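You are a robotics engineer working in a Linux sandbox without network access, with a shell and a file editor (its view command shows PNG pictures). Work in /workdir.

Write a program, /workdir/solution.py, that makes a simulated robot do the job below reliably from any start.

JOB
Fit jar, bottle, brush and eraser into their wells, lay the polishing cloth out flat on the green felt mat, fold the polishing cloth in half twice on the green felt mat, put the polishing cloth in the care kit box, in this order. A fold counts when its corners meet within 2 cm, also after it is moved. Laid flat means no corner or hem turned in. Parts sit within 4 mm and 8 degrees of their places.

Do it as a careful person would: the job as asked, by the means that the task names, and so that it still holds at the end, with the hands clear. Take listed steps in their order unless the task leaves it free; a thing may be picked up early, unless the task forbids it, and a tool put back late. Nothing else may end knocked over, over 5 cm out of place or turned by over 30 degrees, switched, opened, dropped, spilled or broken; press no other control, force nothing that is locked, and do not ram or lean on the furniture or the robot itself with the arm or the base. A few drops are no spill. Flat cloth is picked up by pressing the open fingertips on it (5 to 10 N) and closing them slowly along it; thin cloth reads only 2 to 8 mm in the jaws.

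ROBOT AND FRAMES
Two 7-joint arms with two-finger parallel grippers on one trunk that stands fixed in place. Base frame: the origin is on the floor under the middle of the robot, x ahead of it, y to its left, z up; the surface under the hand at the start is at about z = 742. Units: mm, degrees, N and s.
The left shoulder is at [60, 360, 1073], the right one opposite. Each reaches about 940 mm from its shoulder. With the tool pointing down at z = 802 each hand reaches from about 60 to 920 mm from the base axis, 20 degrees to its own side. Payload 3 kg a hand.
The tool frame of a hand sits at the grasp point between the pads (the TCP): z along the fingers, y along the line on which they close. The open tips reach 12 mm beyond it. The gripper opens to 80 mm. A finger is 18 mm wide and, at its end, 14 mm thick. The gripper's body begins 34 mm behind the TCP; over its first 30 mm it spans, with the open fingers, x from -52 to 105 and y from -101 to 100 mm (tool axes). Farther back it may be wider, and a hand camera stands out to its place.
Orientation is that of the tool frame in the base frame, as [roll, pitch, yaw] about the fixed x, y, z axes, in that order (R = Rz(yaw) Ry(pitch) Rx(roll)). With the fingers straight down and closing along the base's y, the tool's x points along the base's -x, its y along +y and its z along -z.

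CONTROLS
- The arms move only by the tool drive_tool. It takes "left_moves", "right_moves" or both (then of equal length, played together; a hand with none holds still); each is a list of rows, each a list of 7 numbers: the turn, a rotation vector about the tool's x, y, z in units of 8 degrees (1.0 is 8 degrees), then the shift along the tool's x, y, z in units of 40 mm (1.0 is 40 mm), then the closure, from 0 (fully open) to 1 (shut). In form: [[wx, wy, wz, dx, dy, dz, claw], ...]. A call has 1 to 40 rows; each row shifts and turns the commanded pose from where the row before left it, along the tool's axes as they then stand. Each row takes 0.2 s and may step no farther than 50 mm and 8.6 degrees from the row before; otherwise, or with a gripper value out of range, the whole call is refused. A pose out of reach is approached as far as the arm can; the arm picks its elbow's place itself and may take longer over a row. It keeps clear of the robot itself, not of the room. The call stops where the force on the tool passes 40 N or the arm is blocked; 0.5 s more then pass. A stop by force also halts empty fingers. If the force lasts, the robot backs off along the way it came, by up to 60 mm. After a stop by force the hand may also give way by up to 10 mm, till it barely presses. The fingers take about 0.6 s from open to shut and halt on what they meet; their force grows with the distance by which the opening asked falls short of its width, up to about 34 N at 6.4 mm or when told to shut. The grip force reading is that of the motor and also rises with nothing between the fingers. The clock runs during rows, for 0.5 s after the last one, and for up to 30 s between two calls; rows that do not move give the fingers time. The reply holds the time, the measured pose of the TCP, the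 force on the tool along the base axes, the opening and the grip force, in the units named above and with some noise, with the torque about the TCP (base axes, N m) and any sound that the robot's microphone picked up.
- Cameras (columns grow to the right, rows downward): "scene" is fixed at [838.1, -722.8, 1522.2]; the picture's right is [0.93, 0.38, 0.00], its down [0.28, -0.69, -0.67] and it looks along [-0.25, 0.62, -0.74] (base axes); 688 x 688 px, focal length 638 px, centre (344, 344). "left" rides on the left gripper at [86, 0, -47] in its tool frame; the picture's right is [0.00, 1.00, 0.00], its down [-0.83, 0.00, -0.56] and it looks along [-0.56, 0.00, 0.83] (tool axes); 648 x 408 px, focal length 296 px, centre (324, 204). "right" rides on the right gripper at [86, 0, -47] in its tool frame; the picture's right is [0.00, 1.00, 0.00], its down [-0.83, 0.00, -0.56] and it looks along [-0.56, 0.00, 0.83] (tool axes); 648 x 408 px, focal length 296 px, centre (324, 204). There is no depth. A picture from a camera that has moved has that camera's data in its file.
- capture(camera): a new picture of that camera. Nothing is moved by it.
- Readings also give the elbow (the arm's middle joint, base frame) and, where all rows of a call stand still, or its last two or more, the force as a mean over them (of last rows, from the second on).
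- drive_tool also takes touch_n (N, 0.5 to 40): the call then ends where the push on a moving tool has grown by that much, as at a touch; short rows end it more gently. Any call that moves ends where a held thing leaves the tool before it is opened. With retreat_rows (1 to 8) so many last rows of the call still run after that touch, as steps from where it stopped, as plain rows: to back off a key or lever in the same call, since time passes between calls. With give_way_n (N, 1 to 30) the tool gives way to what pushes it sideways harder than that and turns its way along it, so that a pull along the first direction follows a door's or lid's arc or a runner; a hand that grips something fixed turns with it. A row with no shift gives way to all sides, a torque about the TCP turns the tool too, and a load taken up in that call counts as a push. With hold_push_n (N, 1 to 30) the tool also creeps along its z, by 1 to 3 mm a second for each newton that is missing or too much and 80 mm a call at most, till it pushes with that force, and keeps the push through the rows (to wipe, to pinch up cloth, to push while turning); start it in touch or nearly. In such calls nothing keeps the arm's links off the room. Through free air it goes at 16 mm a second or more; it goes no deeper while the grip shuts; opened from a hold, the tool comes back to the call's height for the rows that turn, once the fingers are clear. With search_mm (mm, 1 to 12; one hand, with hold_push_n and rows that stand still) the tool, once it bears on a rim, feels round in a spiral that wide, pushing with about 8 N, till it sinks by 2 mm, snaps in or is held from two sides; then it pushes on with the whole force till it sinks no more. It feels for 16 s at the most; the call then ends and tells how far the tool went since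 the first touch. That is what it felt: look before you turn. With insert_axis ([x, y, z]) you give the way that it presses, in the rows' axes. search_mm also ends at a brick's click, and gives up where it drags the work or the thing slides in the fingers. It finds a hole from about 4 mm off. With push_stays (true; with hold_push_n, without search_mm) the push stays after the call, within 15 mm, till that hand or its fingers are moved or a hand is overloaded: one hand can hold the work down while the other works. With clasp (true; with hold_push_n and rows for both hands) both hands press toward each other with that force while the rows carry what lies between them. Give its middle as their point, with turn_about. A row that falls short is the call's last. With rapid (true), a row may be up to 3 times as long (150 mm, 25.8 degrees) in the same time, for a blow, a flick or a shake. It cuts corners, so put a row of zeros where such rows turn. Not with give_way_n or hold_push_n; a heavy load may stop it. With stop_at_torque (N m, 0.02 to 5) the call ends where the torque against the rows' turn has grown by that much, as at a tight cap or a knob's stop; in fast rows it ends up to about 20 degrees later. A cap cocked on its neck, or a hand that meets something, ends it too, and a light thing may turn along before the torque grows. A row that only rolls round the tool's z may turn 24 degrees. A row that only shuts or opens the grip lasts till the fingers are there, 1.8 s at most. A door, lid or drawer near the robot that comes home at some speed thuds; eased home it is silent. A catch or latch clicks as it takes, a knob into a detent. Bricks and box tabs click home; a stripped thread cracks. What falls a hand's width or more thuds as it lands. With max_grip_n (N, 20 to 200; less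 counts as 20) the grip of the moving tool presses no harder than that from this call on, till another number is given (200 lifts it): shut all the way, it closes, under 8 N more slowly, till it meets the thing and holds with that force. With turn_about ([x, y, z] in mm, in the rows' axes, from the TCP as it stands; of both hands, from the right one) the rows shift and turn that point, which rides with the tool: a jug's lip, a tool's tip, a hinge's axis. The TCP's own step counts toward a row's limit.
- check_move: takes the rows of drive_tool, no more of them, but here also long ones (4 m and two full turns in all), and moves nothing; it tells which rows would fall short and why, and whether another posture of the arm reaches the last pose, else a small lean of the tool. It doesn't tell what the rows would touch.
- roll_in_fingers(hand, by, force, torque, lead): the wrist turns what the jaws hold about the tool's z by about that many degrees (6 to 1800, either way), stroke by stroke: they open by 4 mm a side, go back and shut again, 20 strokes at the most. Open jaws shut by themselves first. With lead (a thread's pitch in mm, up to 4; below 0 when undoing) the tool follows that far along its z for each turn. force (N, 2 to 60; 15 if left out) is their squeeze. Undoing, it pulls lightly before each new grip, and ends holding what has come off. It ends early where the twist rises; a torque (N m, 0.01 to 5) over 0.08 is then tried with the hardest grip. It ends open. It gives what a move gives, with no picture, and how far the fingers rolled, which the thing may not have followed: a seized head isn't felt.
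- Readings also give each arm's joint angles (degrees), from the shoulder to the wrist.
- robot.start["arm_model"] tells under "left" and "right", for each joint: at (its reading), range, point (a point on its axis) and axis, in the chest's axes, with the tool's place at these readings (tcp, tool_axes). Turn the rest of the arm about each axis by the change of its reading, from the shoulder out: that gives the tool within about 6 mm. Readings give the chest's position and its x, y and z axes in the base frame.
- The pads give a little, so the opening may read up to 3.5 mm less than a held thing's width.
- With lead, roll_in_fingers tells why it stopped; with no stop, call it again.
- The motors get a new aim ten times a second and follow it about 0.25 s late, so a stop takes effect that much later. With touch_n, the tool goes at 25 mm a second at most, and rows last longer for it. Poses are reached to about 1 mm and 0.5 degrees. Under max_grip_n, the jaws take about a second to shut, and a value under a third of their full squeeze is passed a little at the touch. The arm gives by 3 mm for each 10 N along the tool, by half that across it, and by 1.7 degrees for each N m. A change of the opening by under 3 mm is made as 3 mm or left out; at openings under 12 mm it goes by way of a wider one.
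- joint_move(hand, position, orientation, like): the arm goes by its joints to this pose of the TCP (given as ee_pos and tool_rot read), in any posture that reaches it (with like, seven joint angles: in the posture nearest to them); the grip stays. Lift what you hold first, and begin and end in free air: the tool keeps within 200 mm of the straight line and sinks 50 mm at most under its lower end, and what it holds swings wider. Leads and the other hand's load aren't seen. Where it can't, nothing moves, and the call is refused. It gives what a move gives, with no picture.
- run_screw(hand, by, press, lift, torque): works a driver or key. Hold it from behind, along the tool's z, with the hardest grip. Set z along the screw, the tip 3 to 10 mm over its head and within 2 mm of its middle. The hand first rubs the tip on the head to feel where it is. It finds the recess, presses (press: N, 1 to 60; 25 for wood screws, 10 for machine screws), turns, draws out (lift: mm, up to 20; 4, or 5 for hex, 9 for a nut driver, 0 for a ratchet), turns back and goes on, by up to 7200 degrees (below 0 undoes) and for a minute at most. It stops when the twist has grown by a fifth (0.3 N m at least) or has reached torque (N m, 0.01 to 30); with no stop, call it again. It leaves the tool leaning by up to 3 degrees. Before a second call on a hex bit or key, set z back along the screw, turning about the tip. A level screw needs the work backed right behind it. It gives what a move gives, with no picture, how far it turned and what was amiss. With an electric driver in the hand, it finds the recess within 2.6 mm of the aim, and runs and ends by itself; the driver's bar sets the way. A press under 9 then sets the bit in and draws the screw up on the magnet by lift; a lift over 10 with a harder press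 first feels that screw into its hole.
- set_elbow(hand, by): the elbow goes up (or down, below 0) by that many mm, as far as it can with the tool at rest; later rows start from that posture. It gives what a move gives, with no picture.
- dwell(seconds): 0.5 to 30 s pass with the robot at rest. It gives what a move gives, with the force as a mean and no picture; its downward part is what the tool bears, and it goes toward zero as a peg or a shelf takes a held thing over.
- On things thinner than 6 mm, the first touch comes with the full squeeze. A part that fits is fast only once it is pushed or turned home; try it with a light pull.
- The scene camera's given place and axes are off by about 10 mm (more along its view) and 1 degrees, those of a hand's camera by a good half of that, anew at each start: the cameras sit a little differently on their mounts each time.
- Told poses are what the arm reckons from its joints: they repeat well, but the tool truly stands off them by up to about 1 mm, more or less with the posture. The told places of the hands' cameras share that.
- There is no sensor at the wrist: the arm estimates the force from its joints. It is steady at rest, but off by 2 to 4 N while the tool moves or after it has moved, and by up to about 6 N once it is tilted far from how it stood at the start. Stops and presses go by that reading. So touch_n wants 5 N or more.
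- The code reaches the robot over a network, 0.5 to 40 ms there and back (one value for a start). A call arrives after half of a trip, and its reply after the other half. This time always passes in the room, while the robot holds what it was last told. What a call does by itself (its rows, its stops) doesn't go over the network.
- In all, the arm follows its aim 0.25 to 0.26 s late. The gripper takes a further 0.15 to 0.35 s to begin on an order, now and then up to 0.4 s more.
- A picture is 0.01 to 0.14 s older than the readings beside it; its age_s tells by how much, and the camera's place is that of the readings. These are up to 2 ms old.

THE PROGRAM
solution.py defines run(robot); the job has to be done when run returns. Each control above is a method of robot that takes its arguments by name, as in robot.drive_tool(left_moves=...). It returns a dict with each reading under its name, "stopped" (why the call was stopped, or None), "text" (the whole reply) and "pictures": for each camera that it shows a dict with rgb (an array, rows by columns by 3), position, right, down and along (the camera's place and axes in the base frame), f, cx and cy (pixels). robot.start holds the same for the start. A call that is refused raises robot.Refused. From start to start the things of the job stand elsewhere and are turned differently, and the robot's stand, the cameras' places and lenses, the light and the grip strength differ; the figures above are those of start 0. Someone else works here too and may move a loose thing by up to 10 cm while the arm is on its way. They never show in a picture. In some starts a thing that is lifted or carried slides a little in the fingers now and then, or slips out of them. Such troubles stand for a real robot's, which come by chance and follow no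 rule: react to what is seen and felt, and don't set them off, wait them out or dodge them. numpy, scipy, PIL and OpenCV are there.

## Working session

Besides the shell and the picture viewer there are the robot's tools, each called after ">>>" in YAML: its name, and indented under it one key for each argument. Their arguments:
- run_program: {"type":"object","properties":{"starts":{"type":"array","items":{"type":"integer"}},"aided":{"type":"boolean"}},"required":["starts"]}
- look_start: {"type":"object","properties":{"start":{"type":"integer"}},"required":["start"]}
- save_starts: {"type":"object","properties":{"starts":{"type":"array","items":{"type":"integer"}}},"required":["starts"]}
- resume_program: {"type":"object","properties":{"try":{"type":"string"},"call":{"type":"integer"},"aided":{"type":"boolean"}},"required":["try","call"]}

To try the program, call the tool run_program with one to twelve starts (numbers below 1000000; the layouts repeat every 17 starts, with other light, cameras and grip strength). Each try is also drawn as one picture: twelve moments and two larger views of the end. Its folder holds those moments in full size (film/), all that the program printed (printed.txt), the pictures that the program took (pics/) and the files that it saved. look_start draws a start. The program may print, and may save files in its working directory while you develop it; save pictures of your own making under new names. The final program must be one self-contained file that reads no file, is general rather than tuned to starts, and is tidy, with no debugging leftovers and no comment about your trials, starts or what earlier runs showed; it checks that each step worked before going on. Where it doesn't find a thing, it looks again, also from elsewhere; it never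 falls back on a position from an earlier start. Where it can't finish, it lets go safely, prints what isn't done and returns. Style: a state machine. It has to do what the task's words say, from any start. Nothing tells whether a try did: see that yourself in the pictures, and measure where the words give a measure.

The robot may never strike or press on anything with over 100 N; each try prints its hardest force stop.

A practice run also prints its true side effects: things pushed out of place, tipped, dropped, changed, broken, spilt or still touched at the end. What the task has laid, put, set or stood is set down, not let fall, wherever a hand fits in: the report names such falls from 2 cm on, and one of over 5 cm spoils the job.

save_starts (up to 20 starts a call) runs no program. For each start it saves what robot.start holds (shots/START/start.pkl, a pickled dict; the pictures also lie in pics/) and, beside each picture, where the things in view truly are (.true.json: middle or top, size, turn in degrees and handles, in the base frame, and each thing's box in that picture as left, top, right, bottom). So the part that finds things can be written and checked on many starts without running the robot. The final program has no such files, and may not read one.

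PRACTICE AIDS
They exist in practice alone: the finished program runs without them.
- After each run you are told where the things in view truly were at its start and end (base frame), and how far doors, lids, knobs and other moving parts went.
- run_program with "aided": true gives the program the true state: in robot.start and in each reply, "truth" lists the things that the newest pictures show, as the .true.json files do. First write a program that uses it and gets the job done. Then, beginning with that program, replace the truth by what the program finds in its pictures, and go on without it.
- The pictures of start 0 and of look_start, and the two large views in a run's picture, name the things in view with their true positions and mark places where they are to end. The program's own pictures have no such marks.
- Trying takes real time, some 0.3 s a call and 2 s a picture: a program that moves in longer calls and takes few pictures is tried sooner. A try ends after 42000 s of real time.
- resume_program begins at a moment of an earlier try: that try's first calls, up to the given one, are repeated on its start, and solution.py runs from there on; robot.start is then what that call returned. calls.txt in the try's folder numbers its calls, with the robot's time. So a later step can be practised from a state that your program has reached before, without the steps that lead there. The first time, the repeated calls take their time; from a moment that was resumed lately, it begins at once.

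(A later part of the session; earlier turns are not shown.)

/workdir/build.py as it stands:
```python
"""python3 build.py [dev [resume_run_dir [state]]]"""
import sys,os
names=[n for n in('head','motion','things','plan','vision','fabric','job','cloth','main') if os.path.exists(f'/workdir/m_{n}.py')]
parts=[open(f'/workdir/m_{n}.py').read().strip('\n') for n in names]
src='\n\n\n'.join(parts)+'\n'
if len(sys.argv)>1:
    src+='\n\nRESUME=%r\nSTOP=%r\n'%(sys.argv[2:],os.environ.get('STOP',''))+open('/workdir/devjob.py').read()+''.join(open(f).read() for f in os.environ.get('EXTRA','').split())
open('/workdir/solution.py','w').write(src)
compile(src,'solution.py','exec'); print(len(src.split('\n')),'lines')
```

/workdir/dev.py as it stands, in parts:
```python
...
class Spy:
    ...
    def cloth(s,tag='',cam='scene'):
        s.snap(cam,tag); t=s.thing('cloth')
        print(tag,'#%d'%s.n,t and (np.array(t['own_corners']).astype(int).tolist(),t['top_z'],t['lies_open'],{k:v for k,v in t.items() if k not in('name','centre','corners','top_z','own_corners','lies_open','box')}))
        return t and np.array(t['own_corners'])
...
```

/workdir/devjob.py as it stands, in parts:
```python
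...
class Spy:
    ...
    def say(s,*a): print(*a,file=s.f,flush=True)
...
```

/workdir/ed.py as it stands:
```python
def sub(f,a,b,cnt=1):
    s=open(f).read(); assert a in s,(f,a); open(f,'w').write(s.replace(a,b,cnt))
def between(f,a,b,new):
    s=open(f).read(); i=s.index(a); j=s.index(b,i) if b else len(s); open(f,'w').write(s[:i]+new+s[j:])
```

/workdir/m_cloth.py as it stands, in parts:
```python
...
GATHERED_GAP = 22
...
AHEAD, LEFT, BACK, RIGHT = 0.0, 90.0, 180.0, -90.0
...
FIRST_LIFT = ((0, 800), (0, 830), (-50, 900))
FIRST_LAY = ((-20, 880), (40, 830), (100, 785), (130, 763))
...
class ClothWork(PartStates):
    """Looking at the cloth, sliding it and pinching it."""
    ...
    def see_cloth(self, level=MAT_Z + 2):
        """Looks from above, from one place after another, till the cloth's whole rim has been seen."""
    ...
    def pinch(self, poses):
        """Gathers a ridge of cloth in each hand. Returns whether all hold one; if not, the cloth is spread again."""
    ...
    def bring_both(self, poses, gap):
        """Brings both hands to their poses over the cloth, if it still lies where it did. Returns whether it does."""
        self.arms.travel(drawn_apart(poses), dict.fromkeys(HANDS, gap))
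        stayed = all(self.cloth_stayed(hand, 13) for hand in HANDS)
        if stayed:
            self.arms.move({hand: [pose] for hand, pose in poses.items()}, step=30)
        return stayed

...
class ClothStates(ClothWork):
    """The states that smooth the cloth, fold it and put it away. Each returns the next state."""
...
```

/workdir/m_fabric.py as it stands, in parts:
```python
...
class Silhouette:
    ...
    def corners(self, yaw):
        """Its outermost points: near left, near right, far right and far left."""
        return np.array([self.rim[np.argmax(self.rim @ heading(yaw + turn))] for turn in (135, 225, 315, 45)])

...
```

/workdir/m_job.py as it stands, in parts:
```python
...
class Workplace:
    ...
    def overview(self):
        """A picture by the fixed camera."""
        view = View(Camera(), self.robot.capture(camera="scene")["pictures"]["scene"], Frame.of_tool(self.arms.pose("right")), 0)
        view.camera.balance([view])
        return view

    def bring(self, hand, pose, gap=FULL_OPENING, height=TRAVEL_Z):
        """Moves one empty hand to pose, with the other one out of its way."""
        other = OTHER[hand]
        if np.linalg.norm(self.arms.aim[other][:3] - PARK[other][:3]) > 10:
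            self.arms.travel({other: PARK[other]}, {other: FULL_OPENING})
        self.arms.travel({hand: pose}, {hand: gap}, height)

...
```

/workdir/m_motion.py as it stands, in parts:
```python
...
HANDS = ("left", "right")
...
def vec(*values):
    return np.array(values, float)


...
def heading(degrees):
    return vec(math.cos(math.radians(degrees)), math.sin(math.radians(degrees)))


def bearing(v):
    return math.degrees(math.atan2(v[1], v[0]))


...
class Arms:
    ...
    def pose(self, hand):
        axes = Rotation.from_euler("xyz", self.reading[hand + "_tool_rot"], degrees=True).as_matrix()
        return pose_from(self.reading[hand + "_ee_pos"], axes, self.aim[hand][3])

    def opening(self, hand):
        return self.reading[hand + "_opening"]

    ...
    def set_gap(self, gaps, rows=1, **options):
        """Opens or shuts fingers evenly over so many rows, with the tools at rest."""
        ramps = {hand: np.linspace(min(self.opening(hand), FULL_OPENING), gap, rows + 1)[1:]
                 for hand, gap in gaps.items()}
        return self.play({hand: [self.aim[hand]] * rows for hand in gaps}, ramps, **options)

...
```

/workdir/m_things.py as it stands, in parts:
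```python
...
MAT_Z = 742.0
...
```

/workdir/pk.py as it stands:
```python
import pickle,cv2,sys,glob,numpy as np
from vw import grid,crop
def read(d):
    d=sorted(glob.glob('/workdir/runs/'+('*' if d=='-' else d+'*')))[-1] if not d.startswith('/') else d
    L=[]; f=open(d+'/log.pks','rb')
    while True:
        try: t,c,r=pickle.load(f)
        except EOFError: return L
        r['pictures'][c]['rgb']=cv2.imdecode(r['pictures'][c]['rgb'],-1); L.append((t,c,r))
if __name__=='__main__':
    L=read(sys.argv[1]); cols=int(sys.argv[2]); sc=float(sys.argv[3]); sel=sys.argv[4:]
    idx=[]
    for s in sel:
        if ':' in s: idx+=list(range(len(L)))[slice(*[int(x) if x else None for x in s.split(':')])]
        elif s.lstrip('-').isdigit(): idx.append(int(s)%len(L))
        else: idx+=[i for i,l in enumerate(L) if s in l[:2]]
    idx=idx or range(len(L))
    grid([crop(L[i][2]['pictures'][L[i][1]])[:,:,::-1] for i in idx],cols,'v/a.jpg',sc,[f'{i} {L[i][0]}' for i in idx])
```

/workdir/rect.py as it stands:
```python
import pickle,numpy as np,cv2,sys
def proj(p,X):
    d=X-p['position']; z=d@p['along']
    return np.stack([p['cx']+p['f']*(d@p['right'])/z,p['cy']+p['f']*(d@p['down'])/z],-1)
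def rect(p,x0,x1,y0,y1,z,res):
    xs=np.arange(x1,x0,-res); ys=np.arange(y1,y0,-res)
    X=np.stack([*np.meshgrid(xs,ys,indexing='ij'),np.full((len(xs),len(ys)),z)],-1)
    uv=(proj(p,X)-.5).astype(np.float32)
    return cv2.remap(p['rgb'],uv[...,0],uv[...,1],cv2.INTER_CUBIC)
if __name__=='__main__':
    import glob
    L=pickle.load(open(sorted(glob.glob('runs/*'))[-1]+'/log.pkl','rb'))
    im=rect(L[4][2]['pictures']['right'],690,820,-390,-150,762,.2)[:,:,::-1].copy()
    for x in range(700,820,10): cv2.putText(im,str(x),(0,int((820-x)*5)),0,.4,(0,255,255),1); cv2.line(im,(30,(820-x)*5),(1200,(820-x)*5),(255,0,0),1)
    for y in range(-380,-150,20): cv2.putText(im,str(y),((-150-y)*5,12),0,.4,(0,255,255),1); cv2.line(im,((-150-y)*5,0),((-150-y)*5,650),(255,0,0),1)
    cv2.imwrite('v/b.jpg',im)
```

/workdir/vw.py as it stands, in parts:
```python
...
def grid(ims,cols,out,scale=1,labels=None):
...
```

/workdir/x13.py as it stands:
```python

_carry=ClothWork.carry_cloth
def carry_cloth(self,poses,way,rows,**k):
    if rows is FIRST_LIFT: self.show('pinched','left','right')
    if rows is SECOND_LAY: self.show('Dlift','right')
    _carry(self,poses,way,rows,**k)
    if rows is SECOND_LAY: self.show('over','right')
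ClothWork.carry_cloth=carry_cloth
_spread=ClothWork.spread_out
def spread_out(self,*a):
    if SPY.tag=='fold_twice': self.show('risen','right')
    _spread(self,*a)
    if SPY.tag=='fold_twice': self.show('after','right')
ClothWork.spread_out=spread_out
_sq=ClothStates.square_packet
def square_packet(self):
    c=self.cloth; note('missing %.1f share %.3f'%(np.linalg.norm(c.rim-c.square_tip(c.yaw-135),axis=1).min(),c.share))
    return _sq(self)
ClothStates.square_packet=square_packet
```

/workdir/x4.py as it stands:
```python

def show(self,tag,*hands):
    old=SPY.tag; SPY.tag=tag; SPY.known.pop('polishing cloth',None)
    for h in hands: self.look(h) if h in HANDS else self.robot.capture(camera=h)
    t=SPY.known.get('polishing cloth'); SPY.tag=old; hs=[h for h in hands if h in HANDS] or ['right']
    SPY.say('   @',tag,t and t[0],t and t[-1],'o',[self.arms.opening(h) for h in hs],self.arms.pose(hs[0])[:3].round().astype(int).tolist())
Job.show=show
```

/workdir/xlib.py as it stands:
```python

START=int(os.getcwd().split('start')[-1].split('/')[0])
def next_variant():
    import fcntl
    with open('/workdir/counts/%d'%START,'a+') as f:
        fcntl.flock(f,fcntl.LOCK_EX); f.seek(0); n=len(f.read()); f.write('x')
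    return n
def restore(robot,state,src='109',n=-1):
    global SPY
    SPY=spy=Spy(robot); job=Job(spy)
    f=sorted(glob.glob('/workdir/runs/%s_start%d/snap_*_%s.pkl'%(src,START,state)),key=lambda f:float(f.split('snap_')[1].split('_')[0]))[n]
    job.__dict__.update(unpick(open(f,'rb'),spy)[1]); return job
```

View /workdir/v/a.jpg

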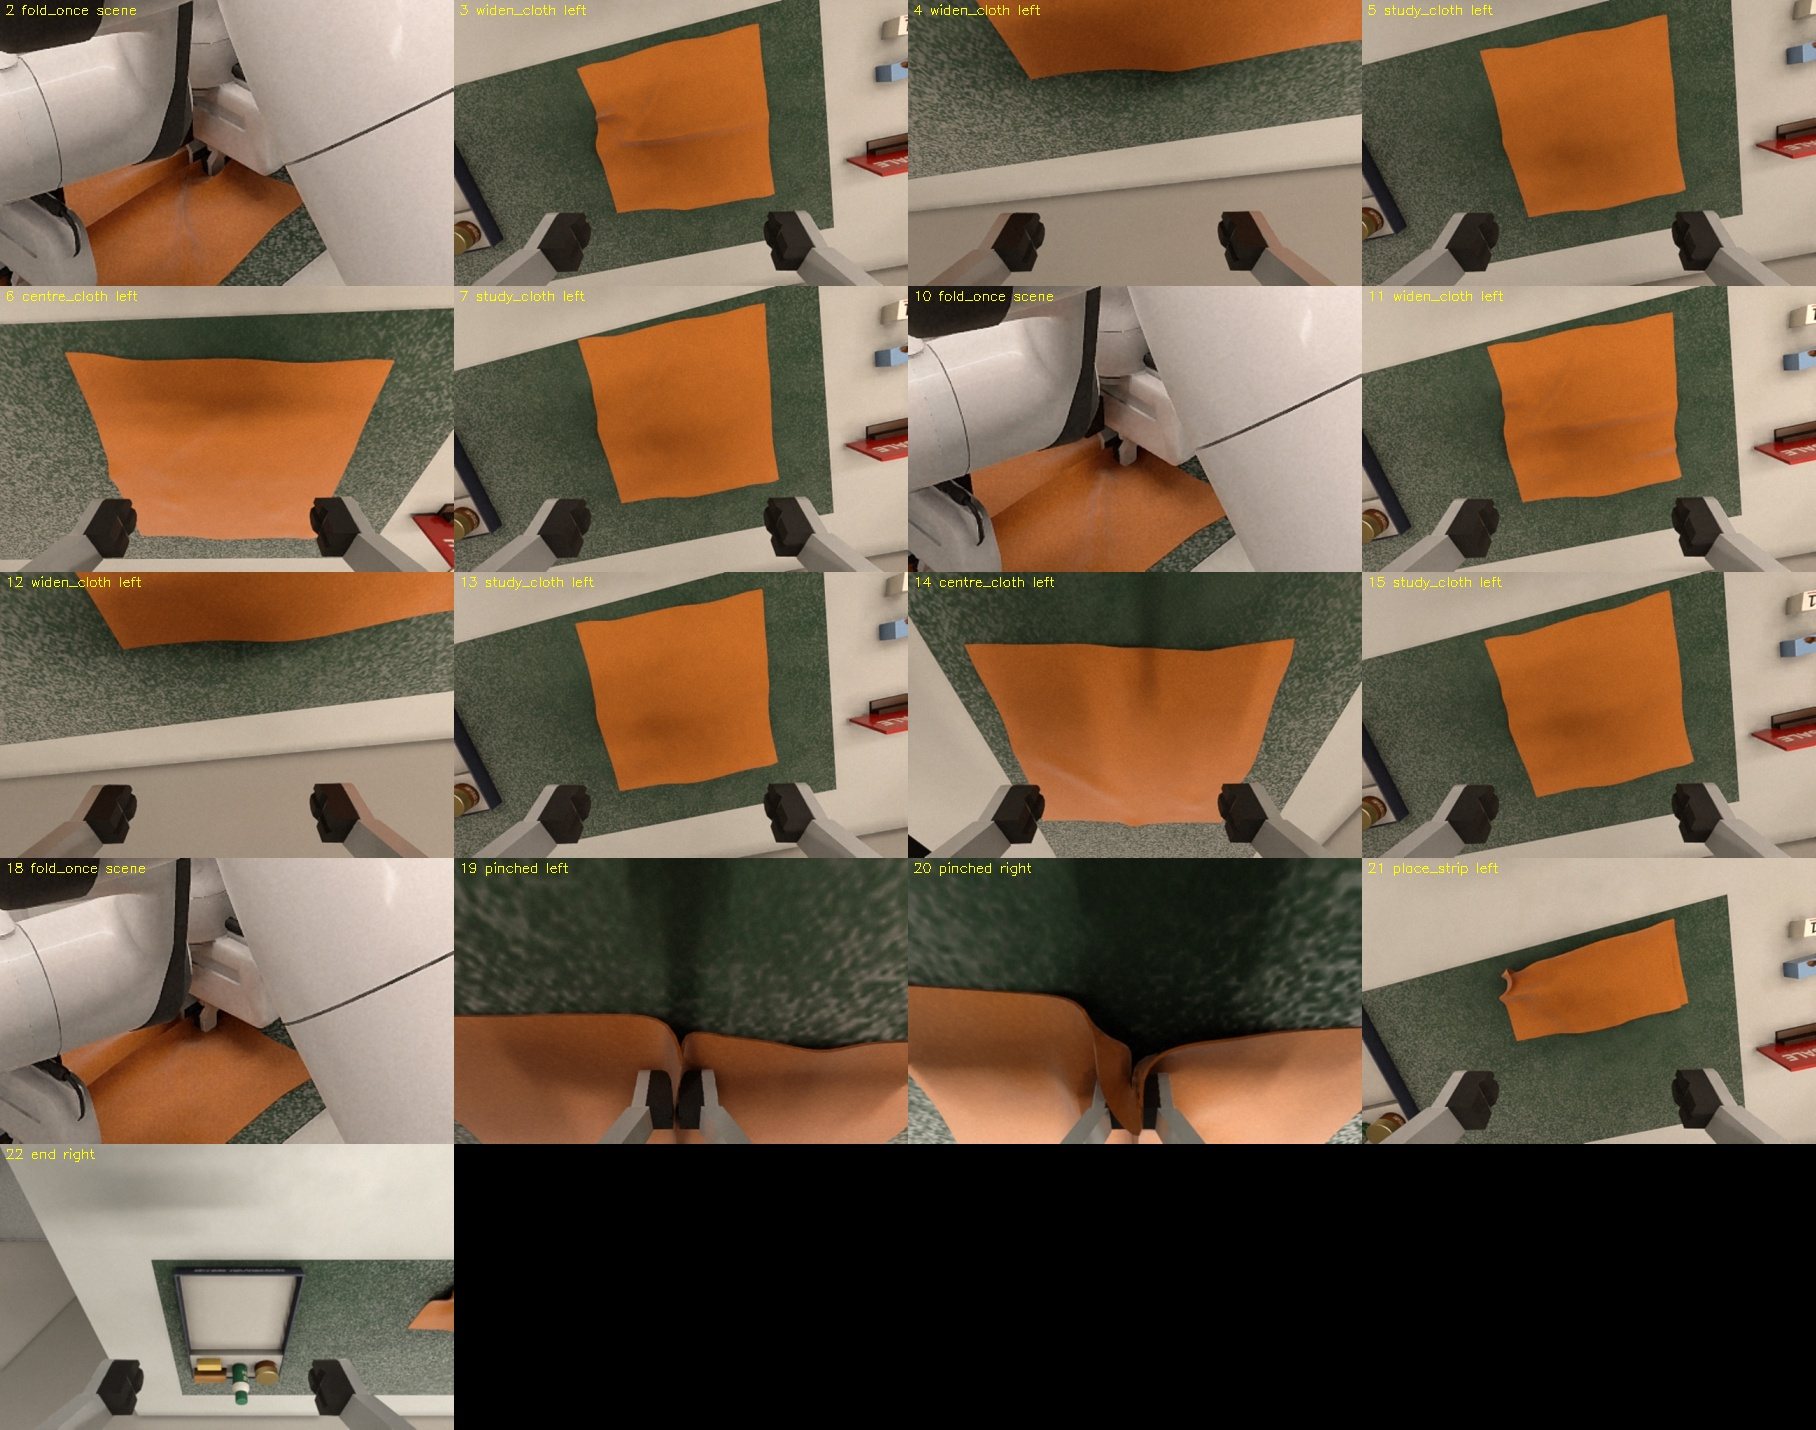

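```bash
cd /workdir && ls runs/154_start320 | grep fold_once; grep -n "== fold_once" runs/154_start320/trace.txt; awk '/== fold_once/{n++} n==3' runs/154_start320/trace.txt | grep -v truth | cut -c1-260 | head -24; tail -32 runs/154_start320/calls.txt | head -14; grep -n "def move" -A40 m_motion.py
```

```text
1:== fold_once
68:== fold_once
125:== fold_once
== fold_once
#89 t=341.8 real 0 n=1   | l [651.2, 90.1, 1030.6] [179.9, -20.3, 167.5] F[-1.5, 2.3, -1.5] o79.9 g0 | r [430.6, -440.6, 999.8] [179.9, -0.2, -179.9] F[-0.8, 1.2, 1.8] o79.9 g0
#90 t=345.0 real 2 n=13   | l [662.5, 216.5, 889.1] [179.9, 0.0, 91.1] F[-0.1, 1.0, -1.3] o57.1 g0 | r [670.3, -100.4, 890.7] [-179.8, 0.2, -88.9] F[-0.9, 1.2, 0.8] o57.1 g0
#91 pic 16 left fold_once
#92 pic 17 right fold_once
#93 t=346.9 real 1 n=6   | l [663.1, 216.6, 786.6] [179.9, 0.0, 91.2] F[0.8, -0.3, -3.5] o57.1 g0 | r [669.0, -20.4, 787.4] [-179.8, 0.1, -88.9] F[-0.4, 0.5, 1.6] o57.1 g0
#94 t=347.9 real 1 n=2   | l [663.4, 216.4, 759.0] [179.9, 0.0, 91.2] F[0.5, 0.4, -0.5] o57.1 g0 | r [668.9, -20.2, 760.4] [-179.8, 0.2, -88.9] F[0.5, 2.1, 2.0] o57.1 g0
#95 t=349.2 real 2 n=4   | l [663.3, 215.8, 755.8] [179.9, -0.1, 91.2] F[-3.1, 0.9, 7.4] o57.1 g0 | r [669.2, -20.4, 756.0] [-179.9, 0.1, -88.9] F[-0.9, -0.2, 5.7] o57.1 g0
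#96 t=352.7 real 8 n=7 {'max_grip_n': 200}  | l [663.7, 216.0, 755.7] [179.8, 0.1, 91.1] F[0.0, 0.1, 6.2] o20.9 g1 | r [669.3, -20.0, 755.9] [-179.9, 0.0, -89.0] F[-0.6, 1.0, 5.8] o21.1 g0
#97 t=353.8 real 2 n=3   | l [662.8, 216.1, 756.8] [180.0, 0.2, 91.1] F[0.0, -0.1, -0.4] o20.6 g0 | r [669.0, -20.0, 758.8] [-179.9, 0.0, -89.0] F[1.4, 1.2, 1.2] o21.1 g0
#98 t=356.1 real 5 n=1 {'max_grip_n': 20}  | l [662.8, 215.8, 756.8] [180.0, 0.2, 91.1] F[0.1, -0.5, -0.5] o2.4 g21 | r [668.9, -19.8, 759.0] [-179.9, 0.0, -89.0] F[1.0, 1.8, 1.6] o2.4 g22
#99 pic 18 scene fold_once
   > hem 152 share 0.50 [536. -41.] [677. -97.]
#100 pic 19 left pinched
#101 pic 20 right pinched
   @ pinched [[533, 250, 744], [535, -54, 743], [777, -70, 743], [795, 239, 743]] 774.0 o [2.4, 2.4] [663, 216, 757]
#102 t=358.9 real 6 n=10   | l [712.8, 217.9, 899.4] [180.0, 0.3, 91.1] F[-2.3, -0.2, -2.7] o2.4 g21 | r [718.5, -19.1, 901.3] [-179.9, 0.1, -89.0] F[-1.4, 2.3, -1.2] o2.4 g23
#103 t=363.0 real 10 n=17   | l [533.2, 213.5, 762.5] [179.9, 0.2, 91.1] F[0.2, 0.4, -2.5] o2.4 g21 | r [538.5, -22.7, 764.0] [-179.9, 0.0, -89.0] F[0.7, -0.8, 1.4] o2.4 g23
#104 t=368.5 real 11 n=1   | l [533.2, 213.5, 762.5] [179.9, 0.2, 91.1] F[-0.2, 0.9, -2.9] o24.5 g0 | r [538.5, -22.8, 764.0] [-179.9, 0.0, -89.0] F[0.6, -0.9, 1.1] o24.5 g0
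#105 t=369.6 real 2 n=3   | l [533.0, 213.5, 807.1] [179.9, 0.2, 91.1] F[0.6, 1.2, -1.4] o24.5 g0 | r [538.9, -22.8, 807.9] [-179.9, 0.0, -89.0] F[-0.8, 0.2, 1.0] o24.5 g0
#106 t=370.9 real 1 n=3   | l [532.1, 213.7, 889.7] [179.9, 0.2, 91.1] F[-0.6, 0.0, -1.3] o24.5 g0 | r [540.3, -103.5, 890.7] [-179.9, 0.1, -89.0] F[-0.8, 0.4, 1.3] o24.5 g0
== place_strip
#107 t=371.6 real 0 n=1   | r [540.3, -103.0, 890.5] [-179.9, 0.0, -89.0] F[-0.8, 0.3, 1.5] o24.5 g0
#108 t=374.8 real 2 n=13   | r [430.8, -440.2, 999.9] [179.8, 0.2, -179.8] F[-1.0, 1.4, -1.2] o79.9 g0
246 332.3 s drive_tool
247 333.4 s drive_tool
248 334.8 s drive_tool
249 335.7 s drive_tool
250 336.6 s drive_tool
251 337.9 s drive_tool
252 340.9 s drive_tool
253 340.9 s capture
254 341.8 s drive_tool
255 345.0 s drive_tool
256 345.1 s capture
257 345.1 s capture
258 346.9 s drive_tool
259 347.9 s drive_tool
111:    def move(self, routes, step=45.0, turn=8.0, rest=1, gaps=None, **options):
112-        """Moves hands along straight legs, in step with each other; routes holds each hand's waypoints."""
113-        routes = {hand: np.vstack([self.aim[hand], route]) for hand, route in routes.items()}
114-        paths = {hand: [] for hand in routes}
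115-        for leg in range(len(next(iter(routes.values()))) - 1):
116-            changes = [route[leg + 1] - route[leg] for route in routes.values()]
117-            count = max(max(np.linalg.norm(c[:3]) / step, math.hypot(abs(c[3]) + abs(c[5]), c[4]) / turn) for c in changes)
118-            count = math.ceil(count - 1e-6)
119-            for hand, route in routes.items():
120-                paths[hand] += list(np.linspace(route[leg], route[leg + 1], count + 1)[1:])
121-        for hand, path in paths.items():
122-            path += [routes[hand][-1]] * (rest if path else max(rest, 1))
123-        return self.play(paths, gaps, **options)
124-
125-    def go(self, hand, *waypoints, gap=None, **options):
126-        return self.move({hand: waypoints}, gaps=None if gap is None else {hand: gap}, **options)
127-
128-    def travel(self, targets, gaps=None, height=TRAVEL_Z):
129-        """Brings empty hands to their targets: up, across and down."""
130-        self.move({hand: [at_height(self.aim[hand], max(self.aim[hand][2], height))] for hand in targets}, step=35)
131-        for hand in targets:
132-            self.aim[hand] = self.pose(hand)
133-        above = {hand: [at_height(pose, max(pose[2], height))] for hand, pose in targets.items()}
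134-        if self.move(above, gaps=gaps) and self.move(above, gaps=gaps):
135-            for hand, (pose,) in above.items():
136-                if np.linalg.norm(self.pose(hand) - pose) > 25:
137-                    self.unwind(hand)
138-            self.move(above, gaps=gaps)
139-        if any(pose[2] < height for pose in targets.values()):
140-            self.move({hand: [pose] for hand, pose in targets.items()}, step=35)
141-
142-    def unwind(self, hand):
143-        """Takes an arm that has run into its joints' ends back to the posture it began in."""
144-        self.go(hand, at_height(self.aim[hand], PARK[hand][2]))
145-        with suppress(self.robot.Refused):
146-            self.reading = self.robot.joint_move(hand=hand, position=PARK[hand][:3].tolist(), orientation=[180, 0, 180],
147-                                                 like=self.robot.start[hand + "_joint angles"])
148-            self.aim[hand] = PARK[hand].copy()
149-
150-    def set_gap(self, gaps, rows=1, **options):
151-        """Opens or shuts fingers evenly over so many rows, with the tools at rest."""
```

```bash
cd /workdir && cat > x28.py <<'E'

def carry_cloth(self,poses,way,rows,**k):
    if rows is FIRST_LIFT or rows is FIRST_LAY:
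        self.show('row0','right')
        for row in rows:
            _carry(self,poses,way,(row,),**k); self.show('row','right')
    else: _carry(self,poses,way,rows,**k)
ClothWork.carry_cloth=carry_cloth
_lo=ClothWork.lift_off
def lift_off(self,*a):
    self.show('opened','right'); _lo(self,*a); self.show('lifted','right')
ClothWork.lift_off=lift_off
ClothStates.pinched_neatly=lambda self: True
def run(robot):
    self=restore(robot,'fold_once','109',0); self.arms.reading=robot.start; V=next_variant(); print('variant',V)
    for h in HANDS: self.arms.aim[h]=self.arms.pose(h); self.arms.gap[h]=80
    state=self.study_cloth
    for k in range(26):
        if not state or state==self.press_crease: break
        SPY.tag=state.__name__; SPY.say('== '+SPY.tag); print(SPY.tag); state=state()
E
rm -rf counts; mkdir counts; EXTRA="x4.py x13.py xlib.py x28.py" python3 build.py dev
```

```text
2092 lines
```

>>> resume_program:
  try: "154_start320"
  call: 253
  aided: true

```text
start 320: the program ran to its end; ended at 379 s after 39 calls; force stops 0; side effects: none; picture: runs/155_start320/film.png
truly, at the start (base frame, mm): shoe cream jar middle [715.0, -62.0, 763.0], turned 164.0 degrees; sole wash bottle middle [607.0, -32.0, 788.0], turned -163.0 degrees; polish brush middle [508.0, -128.0, 760.0], turned 117.0 degrees; suede eraser middle [784.0, -142.0, 758.0], turned -76.0 degrees; polishing cloth middle [694.0, 143.0, 753.0], its own corners [[587.0, 227.0, 744.0], [517.0, 114.0, 743.0], [805.0, 93.0, 743.0], [864.0, 192.0, 750.0]], 39% lying open; green felt mat top [710.0, -115.0, 742.0], turned 90.0 degrees; care kit box top [616.0, -420.0, 746.0], turned -90.0 degrees; care kit box middle [655.0, -420.0, 755.0], turned -90.0 degrees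; number one cube middle [580.0, 440.0, 754.0], turned -96.0 degrees; harbour style block middle [642.0, 445.0, 754.0], turned -87.0 degrees; sale header middle [780.0, 460.0, 781.0], turned -90.0 degrees; header rack middle [780.0, 460.0, 750.0], turned -90.0 degrees; number zero cube middle [642.0, 530.0, 754.0], turned -82.0 degrees; dune style block middle [580.0, 530.0, 754.0], turned -90.0 degrees; meadow style block middle [704.0, 530.0, 754.0], turned -88.0 degrees
truly, at the end (base frame, mm): shoe cream jar middle [758.0, -354.0, 771.0], turned 164.0 degrees; sole wash bottle middle [758.0, -412.0, 796.0], turned -163.0 degrees; polish brush middle [774.0, -478.0, 768.0], turned 90.0 degrees; suede eraser middle [735.0, -478.0, 766.0], turned -90.0 degrees; polishing cloth middle [593.0, 92.0, 745.0], its own corners [[662.0, 252.0, 743.0], [669.0, -54.0, 744.0], [656.0, -67.0, 745.0], [665.0, 237.0, 745.0]], 53% lying open; green felt mat top [710.0, -115.0, 742.0], turned 90.0 degrees; care kit box top [616.0, -420.0, 746.0], turned -90.0 degrees; care kit box middle [655.0, -420.0, 755.0], turned -90.0 degrees; number one cube middle [580.0, 440.0, 754.0], turned -96.0 degrees
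variant 0
study_cloth
fold_once
place_strip
```

```bash
cd /workdir && grep -E "^==|> |@" runs/155_start320/trace.txt | cut -c1-240; python3 - <<'E'
from pk import read
from vw import grid
import cv2
L=read('155_start320'); ims=[];lab=[]
for i,(t,c,rd) in enumerate(L):
    im=rd['pictures'][c]['rgb'][:,:,::-1]
    if t=='fold_once': continue
    ims.append(im); lab.append(f'{i} {t} {c}')
grid(ims,4,'v/a.jpg',0.7,lab)
E
```

```text
== study_cloth
   > cloth share 1.030 yaw 0.6 [669.  97.] [[513, 249], [518, -55], [819, -55], [811, 255]] [304, 301, 310, 298, 431, 427] TRUE ([304, 301, 309, 297, 431, 426], (1.0, 751.0))
== fold_once
   @ row0 [[532, 250, 744], [534, -53, 743], [780, -69, 743], [795, 238, 743]] 770.0 o [2.4] [669, -20, 759]
   @ row [[545, 247, 744], [551, -55, 743], [770, -67, 743], [777, 242, 743]] 812.0 o [2.4] [668, -20, 801]
   @ row [[569, 248, 744], [572, -54, 743], [745, -68, 743], [757, 241, 743]] 842.0 o [2.4] [669, -20, 831]
   @ row [[698, 248, 754], [724, -51, 755], [734, -66, 773], [716, 236, 750]] 912.0 o [2.4] [718, -19, 901]
   @ row0 [[701, 248, 754], [727, -51, 755], [735, -66, 774], [719, 236, 750]] 912.0 o [2.4] [718, -19, 901]
   @ row [[688, 250, 743], [703, -52, 743], [708, -65, 754], [712, 234, 744]] 892.0 o [2.4] [688, -20, 881]
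   @ row [[697, 252, 743], [701, -52, 744], [686, -69, 743], [704, 236, 745]] 842.0 o [2.4] [629, -21, 831]
   @ row [[680, 252, 743], [685, -54, 744], [668, -71, 744], [687, 236, 745]] 797.0 o [2.4] [569, -22, 786]
   @ row [[663, 252, 743], [668, -55, 744], [654, -71, 744], [666, 237, 745]] 771.0 o [2.6] [539, -23, 764]
   @ opened [[662, 252, 743], [669, -54, 744], [656, -67, 745], [665, 237, 745]] 762.0 o [23.5] [539, -23, 764]
   @ lifted [[662, 252, 743], [669, -54, 744], [656, -67, 745], [665, 237, 745]] 759.0 o [23.8] [538, -23, 809]
== place_strip
   > cloth share 0.538 yaw -0.4 [592.  91.] [[517, 249], [513, -60], [657, -69], [664, 250]] [309, 144, 319, 147, 347, 345] TRUE ([306, 18, 304, 15, 319, 291], (0.53, 759.0))
```

View /workdir/v/a.jpg

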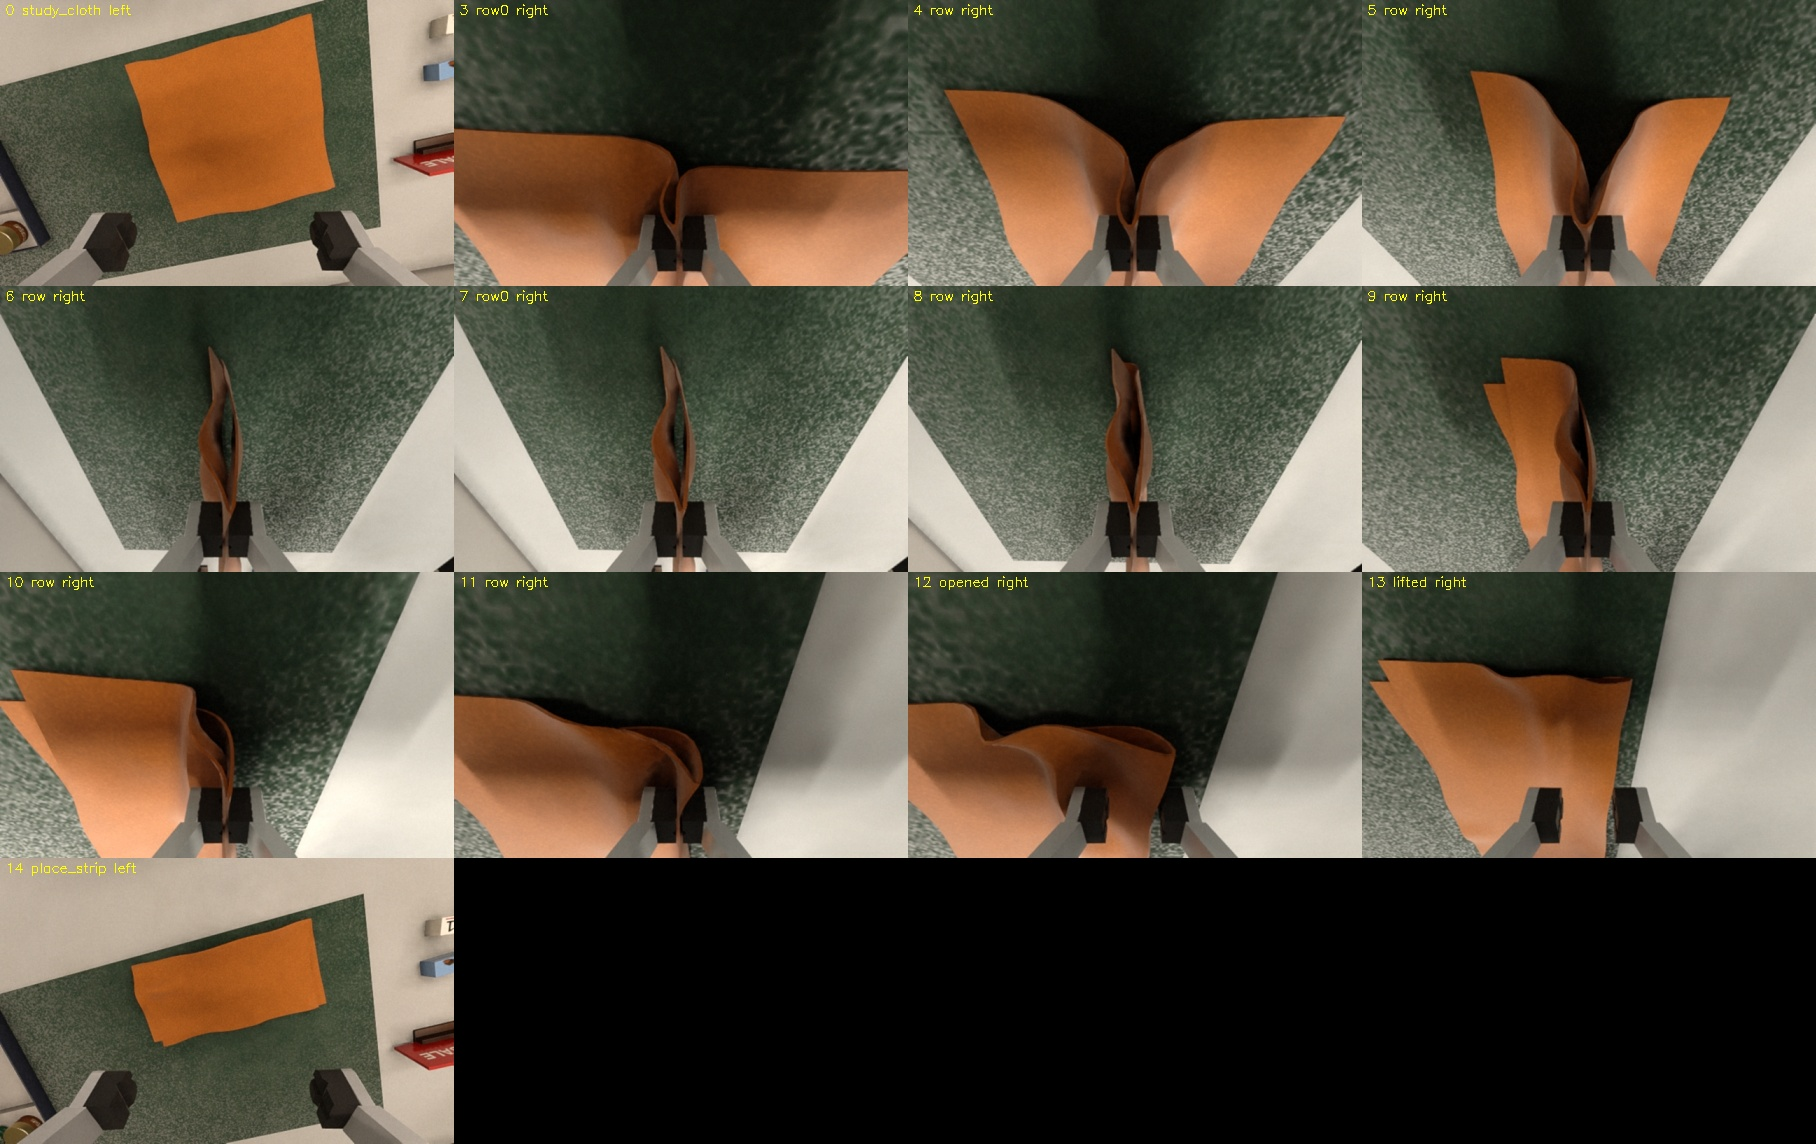

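```bash
cd /workdir && cp old_cloth14.txt m_cloth.py && python3 - <<'E'
from ed import *
between('m_job.py','    def overview(self):','    def bring(self, hand','')
E
cat > x29.py <<'E'

VARS=[dict(depth=3.2),dict(gap=46),dict(inset=45),dict(inset=26),dict(gap=68),dict(depth=5.6),dict(),dict(),dict()]
def fold_var(self,depth=4.4,gap=57,inset=35,gathered=22):
    global PINCH_DEPTH,GATHERED_GAP
    PINCH_DEPTH=depth; GATHERED_GAP=gathered
    arms = self.arms
    near_left, near_right, far_right, far_left = self.cloth.corners(self.cloth.yaw)
    left, right = (near_left + far_left) / 2, (near_right + far_right) / 2
    yaw = bearing(right - left)
    inward = heading(yaw + RIGHT)
    poses = {"left": vec(*left + inset * heading(yaw), MAT_Z + 45, yaw, 0, 0),
             "right": vec(*right - inset * heading(yaw), MAT_Z + 45, yaw + 180, 0, 0)}
    self.bring_both(poses, gap); self.pinch(poses)
    def rep(tag):
        self.show(tag,'right'); t=SPY.known.get('polishing cloth')
        if t: c=np.array(t[0]); print(tag,t[0],'R %.0f L %.0f'%(np.linalg.norm(c[1]-c[2]),np.linalg.norm(c[0]-c[3])),[arms.opening(h) for h in HANDS])
    rep('pinched')
    _carry(self,poses, inward, FIRST_LIFT, step=22, rest=2)
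    _carry(self,poses, inward, FIRST_LAY, step=15, rest=0)
    arms.set_gap(dict.fromkeys(HANDS, 24)); self.lift_off(); rep('laid')
def run(robot):
    self=restore(robot,'fold_once',{320:'109',417:'151'}[START],0); self.arms.reading=robot.start; V=next_variant(); print('variant',V,VARS[V])
    if robot.start['clock']>300:
        for h in HANDS: self.arms.aim[h]=self.arms.pose(h); self.arms.gap[h]=80
        self.see_cloth()
    fold_var(self,**VARS[V])
E
rm -rf counts; mkdir counts; EXTRA="x4.py x13.py xlib.py x29.py" python3 build.py dev
```

```text
2072 lines
```

>>> resume_program:
  try: "154_start320"
  call: 253
  aided: true

```text
start 320: the program ran to its end; ended at 367 s after 19 calls; force stops 0; side effects: none; picture: runs/156_start320/film.png
truly, at the start (base frame, mm): shoe cream jar middle [715.0, -62.0, 763.0], turned 164.0 degrees; sole wash bottle middle [607.0, -32.0, 788.0], turned -163.0 degrees; polish brush middle [508.0, -128.0, 760.0], turned 117.0 degrees; suede eraser middle [784.0, -142.0, 758.0], turned -76.0 degrees; polishing cloth middle [694.0, 143.0, 753.0], its own corners [[587.0, 227.0, 744.0], [517.0, 114.0, 743.0], [805.0, 93.0, 743.0], [864.0, 192.0, 750.0]], 39% lying open; green felt mat top [710.0, -115.0, 742.0], turned 90.0 degrees; care kit box top [616.0, -420.0, 746.0], turned -90.0 degrees; care kit box middle [655.0, -420.0, 755.0], turned -90.0 degrees; number one cube middle [580.0, 440.0, 754.0], turned -96.0 degrees; harbour style block middle [642.0, 445.0, 754.0], turned -87.0 degrees; sale header middle [780.0, 460.0, 781.0], turned -90.0 degrees; header rack middle [780.0, 460.0, 750.0], turned -90.0 degrees; number zero cube middle [642.0, 530.0, 754.0], turned -82.0 degrees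; dune style block middle [580.0, 530.0, 754.0], turned -90.0 degrees; meadow style block middle [704.0, 530.0, 754.0], turned -88.0 degrees
truly, at the end (base frame, mm): polishing cloth middle [592.0, 92.0, 745.0], its own corners [[661.0, 252.0, 743.0], [657.0, -56.0, 743.0], [657.0, -68.0, 745.0], [667.0, 238.0, 744.0]], 52% lying open; green felt mat top [710.0, -115.0, 742.0], turned 90.0 degrees; number one cube middle [580.0, 440.0, 754.0], turned -96.0 degrees; care kit box middle [655.0, -420.0, 755.0], turned -90.0 degrees
variant 0 {'depth': 3.2}
pinched [[534, 250, 744], [535, -54, 743], [779, -69, 743], [795, 242, 743]] R 244 L 261 [2.4, 2.4]
laid [[661, 252, 743], [657, -56, 743], [657, -68, 745], [667, 238, 744]] R 12 L 15 [24.5, 23.5]
```

>>> resume_program:
  try: "154_start320"
  call: 253
  aided: true

```text
start 320: the program ran to its end; ended at 366 s after 19 calls; force stops 0; side effects: none; picture: runs/157_start320/film.png
truly, at the start (base frame, mm): shoe cream jar middle [715.0, -62.0, 763.0], turned 164.0 degrees; sole wash bottle middle [607.0, -32.0, 788.0], turned -163.0 degrees; polish brush middle [508.0, -128.0, 760.0], turned 117.0 degrees; suede eraser middle [784.0, -142.0, 758.0], turned -76.0 degrees; polishing cloth middle [694.0, 143.0, 753.0], its own corners [[587.0, 227.0, 744.0], [517.0, 114.0, 743.0], [805.0, 93.0, 743.0], [864.0, 192.0, 750.0]], 39% lying open; green felt mat top [710.0, -115.0, 742.0], turned 90.0 degrees; care kit box top [616.0, -420.0, 746.0], turned -90.0 degrees; care kit box middle [655.0, -420.0, 755.0], turned -90.0 degrees; number one cube middle [580.0, 440.0, 754.0], turned -96.0 degrees; harbour style block middle [642.0, 445.0, 754.0], turned -87.0 degrees;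 sale header middle [780.0, 460.0, 781.0], turned -90.0 degrees; header rack middle [780.0, 460.0, 750.0], turned -90.0 degrees; number zero cube middle [642.0, 530.0, 754.0], turned -82.0 degrees; dune style block middle [580.0, 530.0, 754.0], turned -90.0 degrees; meadow style block middle [704.0, 530.0, 754.0], turned -88.0 degrees
truly, at the end (base frame, mm): polishing cloth middle [598.0, 97.0, 745.0], its own corners [[663.0, 254.0, 743.0], [672.0, -51.0, 743.0], [677.0, -53.0, 745.0], [662.0, 255.0, 745.0]], 53% lying open; green felt mat top [710.0, -115.0, 742.0], turned 90.0 degrees; number one cube middle [580.0, 440.0, 754.0], turned -96.0 degrees; care kit box middle [655.0, -420.0, 755.0], turned -90.0 degrees
variant 1 {'gap': 46}
pinched [[532, 251, 744], [535, -54, 743], [806, -51, 743], [788, 259, 743]] R 271 L 256 [2.4, 2.4]
laid [[663, 254, 743], [672, -51, 743], [677, -53, 745], [662, 255, 745]] R 6 L 2 [24.5, 24.5]
```

>>> resume_program:
  try: "154_start320"
  call: 253
  aided: true

```text
start 320: the program ran to its end; ended at 366 s after 19 calls; force stops 0; side effects: none; picture: runs/158_start320/film.png
truly, at the start (base frame, mm): shoe cream jar middle [715.0, -62.0, 763.0], turned 164.0 degrees; sole wash bottle middle [607.0, -32.0, 788.0], turned -163.0 degrees; polish brush middle [508.0, -128.0, 760.0], turned 117.0 degrees; suede eraser middle [784.0, -142.0, 758.0], turned -76.0 degrees; polishing cloth middle [694.0, 143.0, 753.0], its own corners [[587.0, 227.0, 744.0], [517.0, 114.0, 743.0], [805.0, 93.0, 743.0], [864.0, 192.0, 750.0]], 39% lying open; green felt mat top [710.0, -115.0, 742.0], turned 90.0 degrees; care kit box top [616.0, -420.0, 746.0], turned -90.0 degrees; care kit box middle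 [655.0, -420.0, 755.0], turned -90.0 degrees; number one cube middle [580.0, 440.0, 754.0], turned -96.0 degrees; harbour style block middle [642.0, 445.0, 754.0], turned -87.0 degrees; sale header middle [780.0, 460.0, 781.0], turned -90.0 degrees; header rack middle [780.0, 460.0, 750.0], turned -90.0 degrees; number zero cube middle [642.0, 530.0, 754.0], turned -82.0 degrees; dune style block middle [580.0, 530.0, 754.0], turned -90.0 degrees; meadow style block middle [704.0, 530.0, 754.0], turned -88.0 degrees
truly, at the end (base frame, mm): polishing cloth middle [597.0, 99.0, 746.0], its own corners [[663.0, 254.0, 743.0], [656.0, -53.0, 743.0], [676.0, -52.0, 751.0], [662.0, 254.0, 745.0]], 49% lying open; green felt mat top [710.0, -115.0, 742.0], turned 90.0 degrees; number one cube middle [580.0, 440.0, 754.0], turned -96.0 degrees; care kit box middle [655.0, -420.0, 755.0], turned -90.0 degrees
variant 2 {'inset': 45}
pinched [[532, 249, 744], [541, -54, 743], [804, -53, 743], [792, 256, 743]] R 263 L 260 [2.4, 2.2]
laid [[663, 254, 743], [656, -53, 743], [676, -52, 751], [662, 254, 745]] R 22 L 2 [24.2, 24.2]
```

>>> resume_program:
  try: "154_start320"
  call: 253
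  aided: true

```text
start 320: the program ran to its end; ended at 366 s after 19 calls; force stops 0; side effects: none; picture: runs/159_start320/film.png
truly, at the start (base frame, mm): shoe cream jar middle [715.0, -62.0, 763.0], turned 164.0 degrees; sole wash bottle middle [607.0, -32.0, 788.0], turned -163.0 degrees; polish brush middle [508.0, -128.0, 760.0], turned 117.0 degrees; suede eraser middle [784.0, -142.0, 758.0], turned -76.0 degrees; polishing cloth middle [694.0, 143.0, 753.0], its own corners [[587.0, 227.0, 744.0], [517.0, 114.0, 743.0], [805.0, 93.0, 743.0], [864.0, 192.0, 750.0]], 39% lying open; green felt mat top [710.0, -115.0, 742.0], turned 90.0 degrees; care kit box top [616.0, -420.0, 746.0], turned -90.0 degrees; care kit box middle [655.0, -420.0, 755.0], turned -90.0 degrees; number one cube middle [580.0, 440.0, 754.0], turned -96.0 degrees; harbour style block middle [642.0, 445.0, 754.0], turned -87.0 degrees; sale header middle [780.0, 460.0, 781.0], turned -90.0 degrees; header rack middle [780.0, 460.0, 750.0], turned -90.0 degrees; number zero cube middle [642.0, 530.0, 754.0], turned -82.0 degrees; dune style block middle [580.0, 530.0, 754.0], turned -90.0 degrees; meadow style block middle [704.0, 530.0, 754.0], turned -88.0 degrees
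truly, at the end (base frame, mm): polishing cloth middle [598.0, 98.0, 745.0], its own corners [[658.0, 256.0, 743.0], [675.0, -49.0, 743.0], [677.0, -55.0, 745.0], [662.0, 254.0, 744.0]], 53% lying open; green felt mat top [710.0, -115.0, 742.0], turned 90.0 degrees; number one cube middle [580.0, 440.0, 754.0], turned -96.0 degrees; care kit box middle [655.0, -420.0, 755.0], turned -90.0 degrees
variant 3 {'inset': 26}
pinched [[535, 252, 744], [535, -53, 743], [803, -54, 743], [793, 256, 743]] R 268 L 258 [2.6, 2.4]
laid [[658, 256, 743], [675, -49, 743], [677, -55, 745], [662, 254, 744]] R 7 L 5 [23.5, 23.5]
```

```bash
cd /workdir && sed -i 's/^VARS=.*/VARS=[dict(gap=46),dict(inset=26),dict(gap=46,inset=28),dict(gap=50,inset=30),dict(),dict(),dict()]/' x29.py && rm -rf counts; mkdir counts; EXTRA="x4.py x13.py xlib.py x29.py" python3 build.py dev
```

```text
2072 lines
```

>>> resume_program:
  try: "109_start320"
  call: 165
  aided: true

```text
start 320: the program ran to its end; ended at 236 s after 16 calls; force stops 0; side effects: none; picture: runs/160_start320/film.png
truly, at the start (base frame, mm): shoe cream jar middle [715.0, -62.0, 763.0], turned 164.0 degrees; sole wash bottle middle [607.0, -32.0, 788.0], turned -163.0 degrees; polish brush middle [508.0, -128.0, 760.0], turned 117.0 degrees; suede eraser middle [784.0, -142.0, 758.0], turned -76.0 degrees; polishing cloth middle [694.0, 143.0, 753.0], its own corners [[587.0, 227.0, 744.0], [517.0, 114.0, 743.0], [805.0, 93.0, 743.0], [864.0, 192.0, 750.0]], 39% lying open; green felt mat top [710.0, -115.0, 742.0], turned 90.0 degrees; care kit box top [616.0, -420.0, 746.0], turned -90.0 degrees; care kit box middle [655.0, -420.0, 755.0], turned -90.0 degrees; number one cube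 middle [580.0, 440.0, 754.0], turned -96.0 degrees; harbour style block middle [642.0, 445.0, 754.0], turned -87.0 degrees; sale header middle [780.0, 460.0, 781.0], turned -90.0 degrees; header rack middle [780.0, 460.0, 750.0], turned -90.0 degrees; number zero cube middle [642.0, 530.0, 754.0], turned -82.0 degrees; dune style block middle [580.0, 530.0, 754.0], turned -90.0 degrees; meadow style block middle [704.0, 530.0, 754.0], turned -88.0 degrees
truly, at the end (base frame, mm): polishing cloth middle [597.0, 96.0, 745.0], its own corners [[670.0, 246.0, 743.0], [664.0, -59.0, 744.0], [665.0, -56.0, 744.0], [670.0, 251.0, 744.0]], 54% lying open; green felt mat top [710.0, -115.0, 742.0], turned 90.0 degrees; number one cube middle [580.0, 440.0, 754.0], turned -96.0 degrees; care kit box middle [655.0, -420.0, 755.0], turned -90.0 degrees
variant 0 {'gap': 46}
pinched [[540, 247, 744], [526, -56, 743], [794, -58, 743], [796, 248, 743]] R 268 L 256 [2.4, 2.4]
laid [[670, 246, 743], [664, -59, 744], [665, -56, 744], [670, 251, 744]] R 3 L 5 [24.5, 24.2]
```

>>> resume_program:
  try: "109_start320"
  call: 165
  aided: true

```text
start 320: the program ran to its end; ended at 238 s after 16 calls; force stops 0; side effects: none; picture: runs/161_start320/film.png
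truly, at the start (base frame, mm): shoe cream jar middle [715.0, -62.0, 763.0], turned 164.0 degrees; sole wash bottle middle [607.0, -32.0, 788.0], turned -163.0 degrees; polish brush middle [508.0, -128.0, 760.0], turned 117.0 degrees; suede eraser middle [784.0, -142.0, 758.0], turned -76.0 degrees; polishing cloth middle [694.0, 143.0, 753.0], its own corners [[587.0, 227.0, 744.0], [517.0, 114.0, 743.0], [805.0, 93.0, 743.0], [864.0, 192.0, 750.0]], 39% lying open; green felt mat top [710.0, -115.0, 742.0], turned 90.0 degrees; care kit box top [616.0, -420.0, 746.0], turned -90.0 degrees; care kit box middle [655.0, -420.0, 755.0], turned -90.0 degrees; number one cube middle [580.0, 440.0, 754.0], turned -96.0 degrees; harbour style block middle [642.0, 445.0, 754.0], turned -87.0 degrees; sale header middle [780.0, 460.0, 781.0], turned -90.0 degrees; header rack middle [780.0, 460.0, 750.0], turned -90.0 degrees; number zero cube middle [642.0, 530.0, 754.0], turned -82.0 degrees; dune style block middle [580.0, 530.0, 754.0], turned -90.0 degrees; meadow style block middle [704.0, 530.0, 754.0], turned -88.0 degrees
truly, at the end (base frame, mm): polishing cloth middle [598.0, 97.0, 745.0], its own corners [[666.0, 248.0, 743.0], [663.0, -57.0, 743.0], [666.0, -56.0, 744.0], [671.0, 251.0, 745.0]], 53% lying open; green felt mat top [710.0, -115.0, 742.0], turned 90.0 degrees; number one cube middle [580.0, 440.0, 754.0], turned -96.0 degrees; care kit box middle [655.0, -420.0, 755.0], turned -90.0 degrees
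variant 1 {'inset': 26}
pinched [[543, 249, 744], [525, -56, 743], [794, -61, 743], [799, 247, 743]] R 269 L 256 [2.4, 2.4]
laid [[666, 248, 743], [663, -57, 743], [666, -56, 744], [671, 251, 745]] R 3 L 6 [23.5, 24.5]
```

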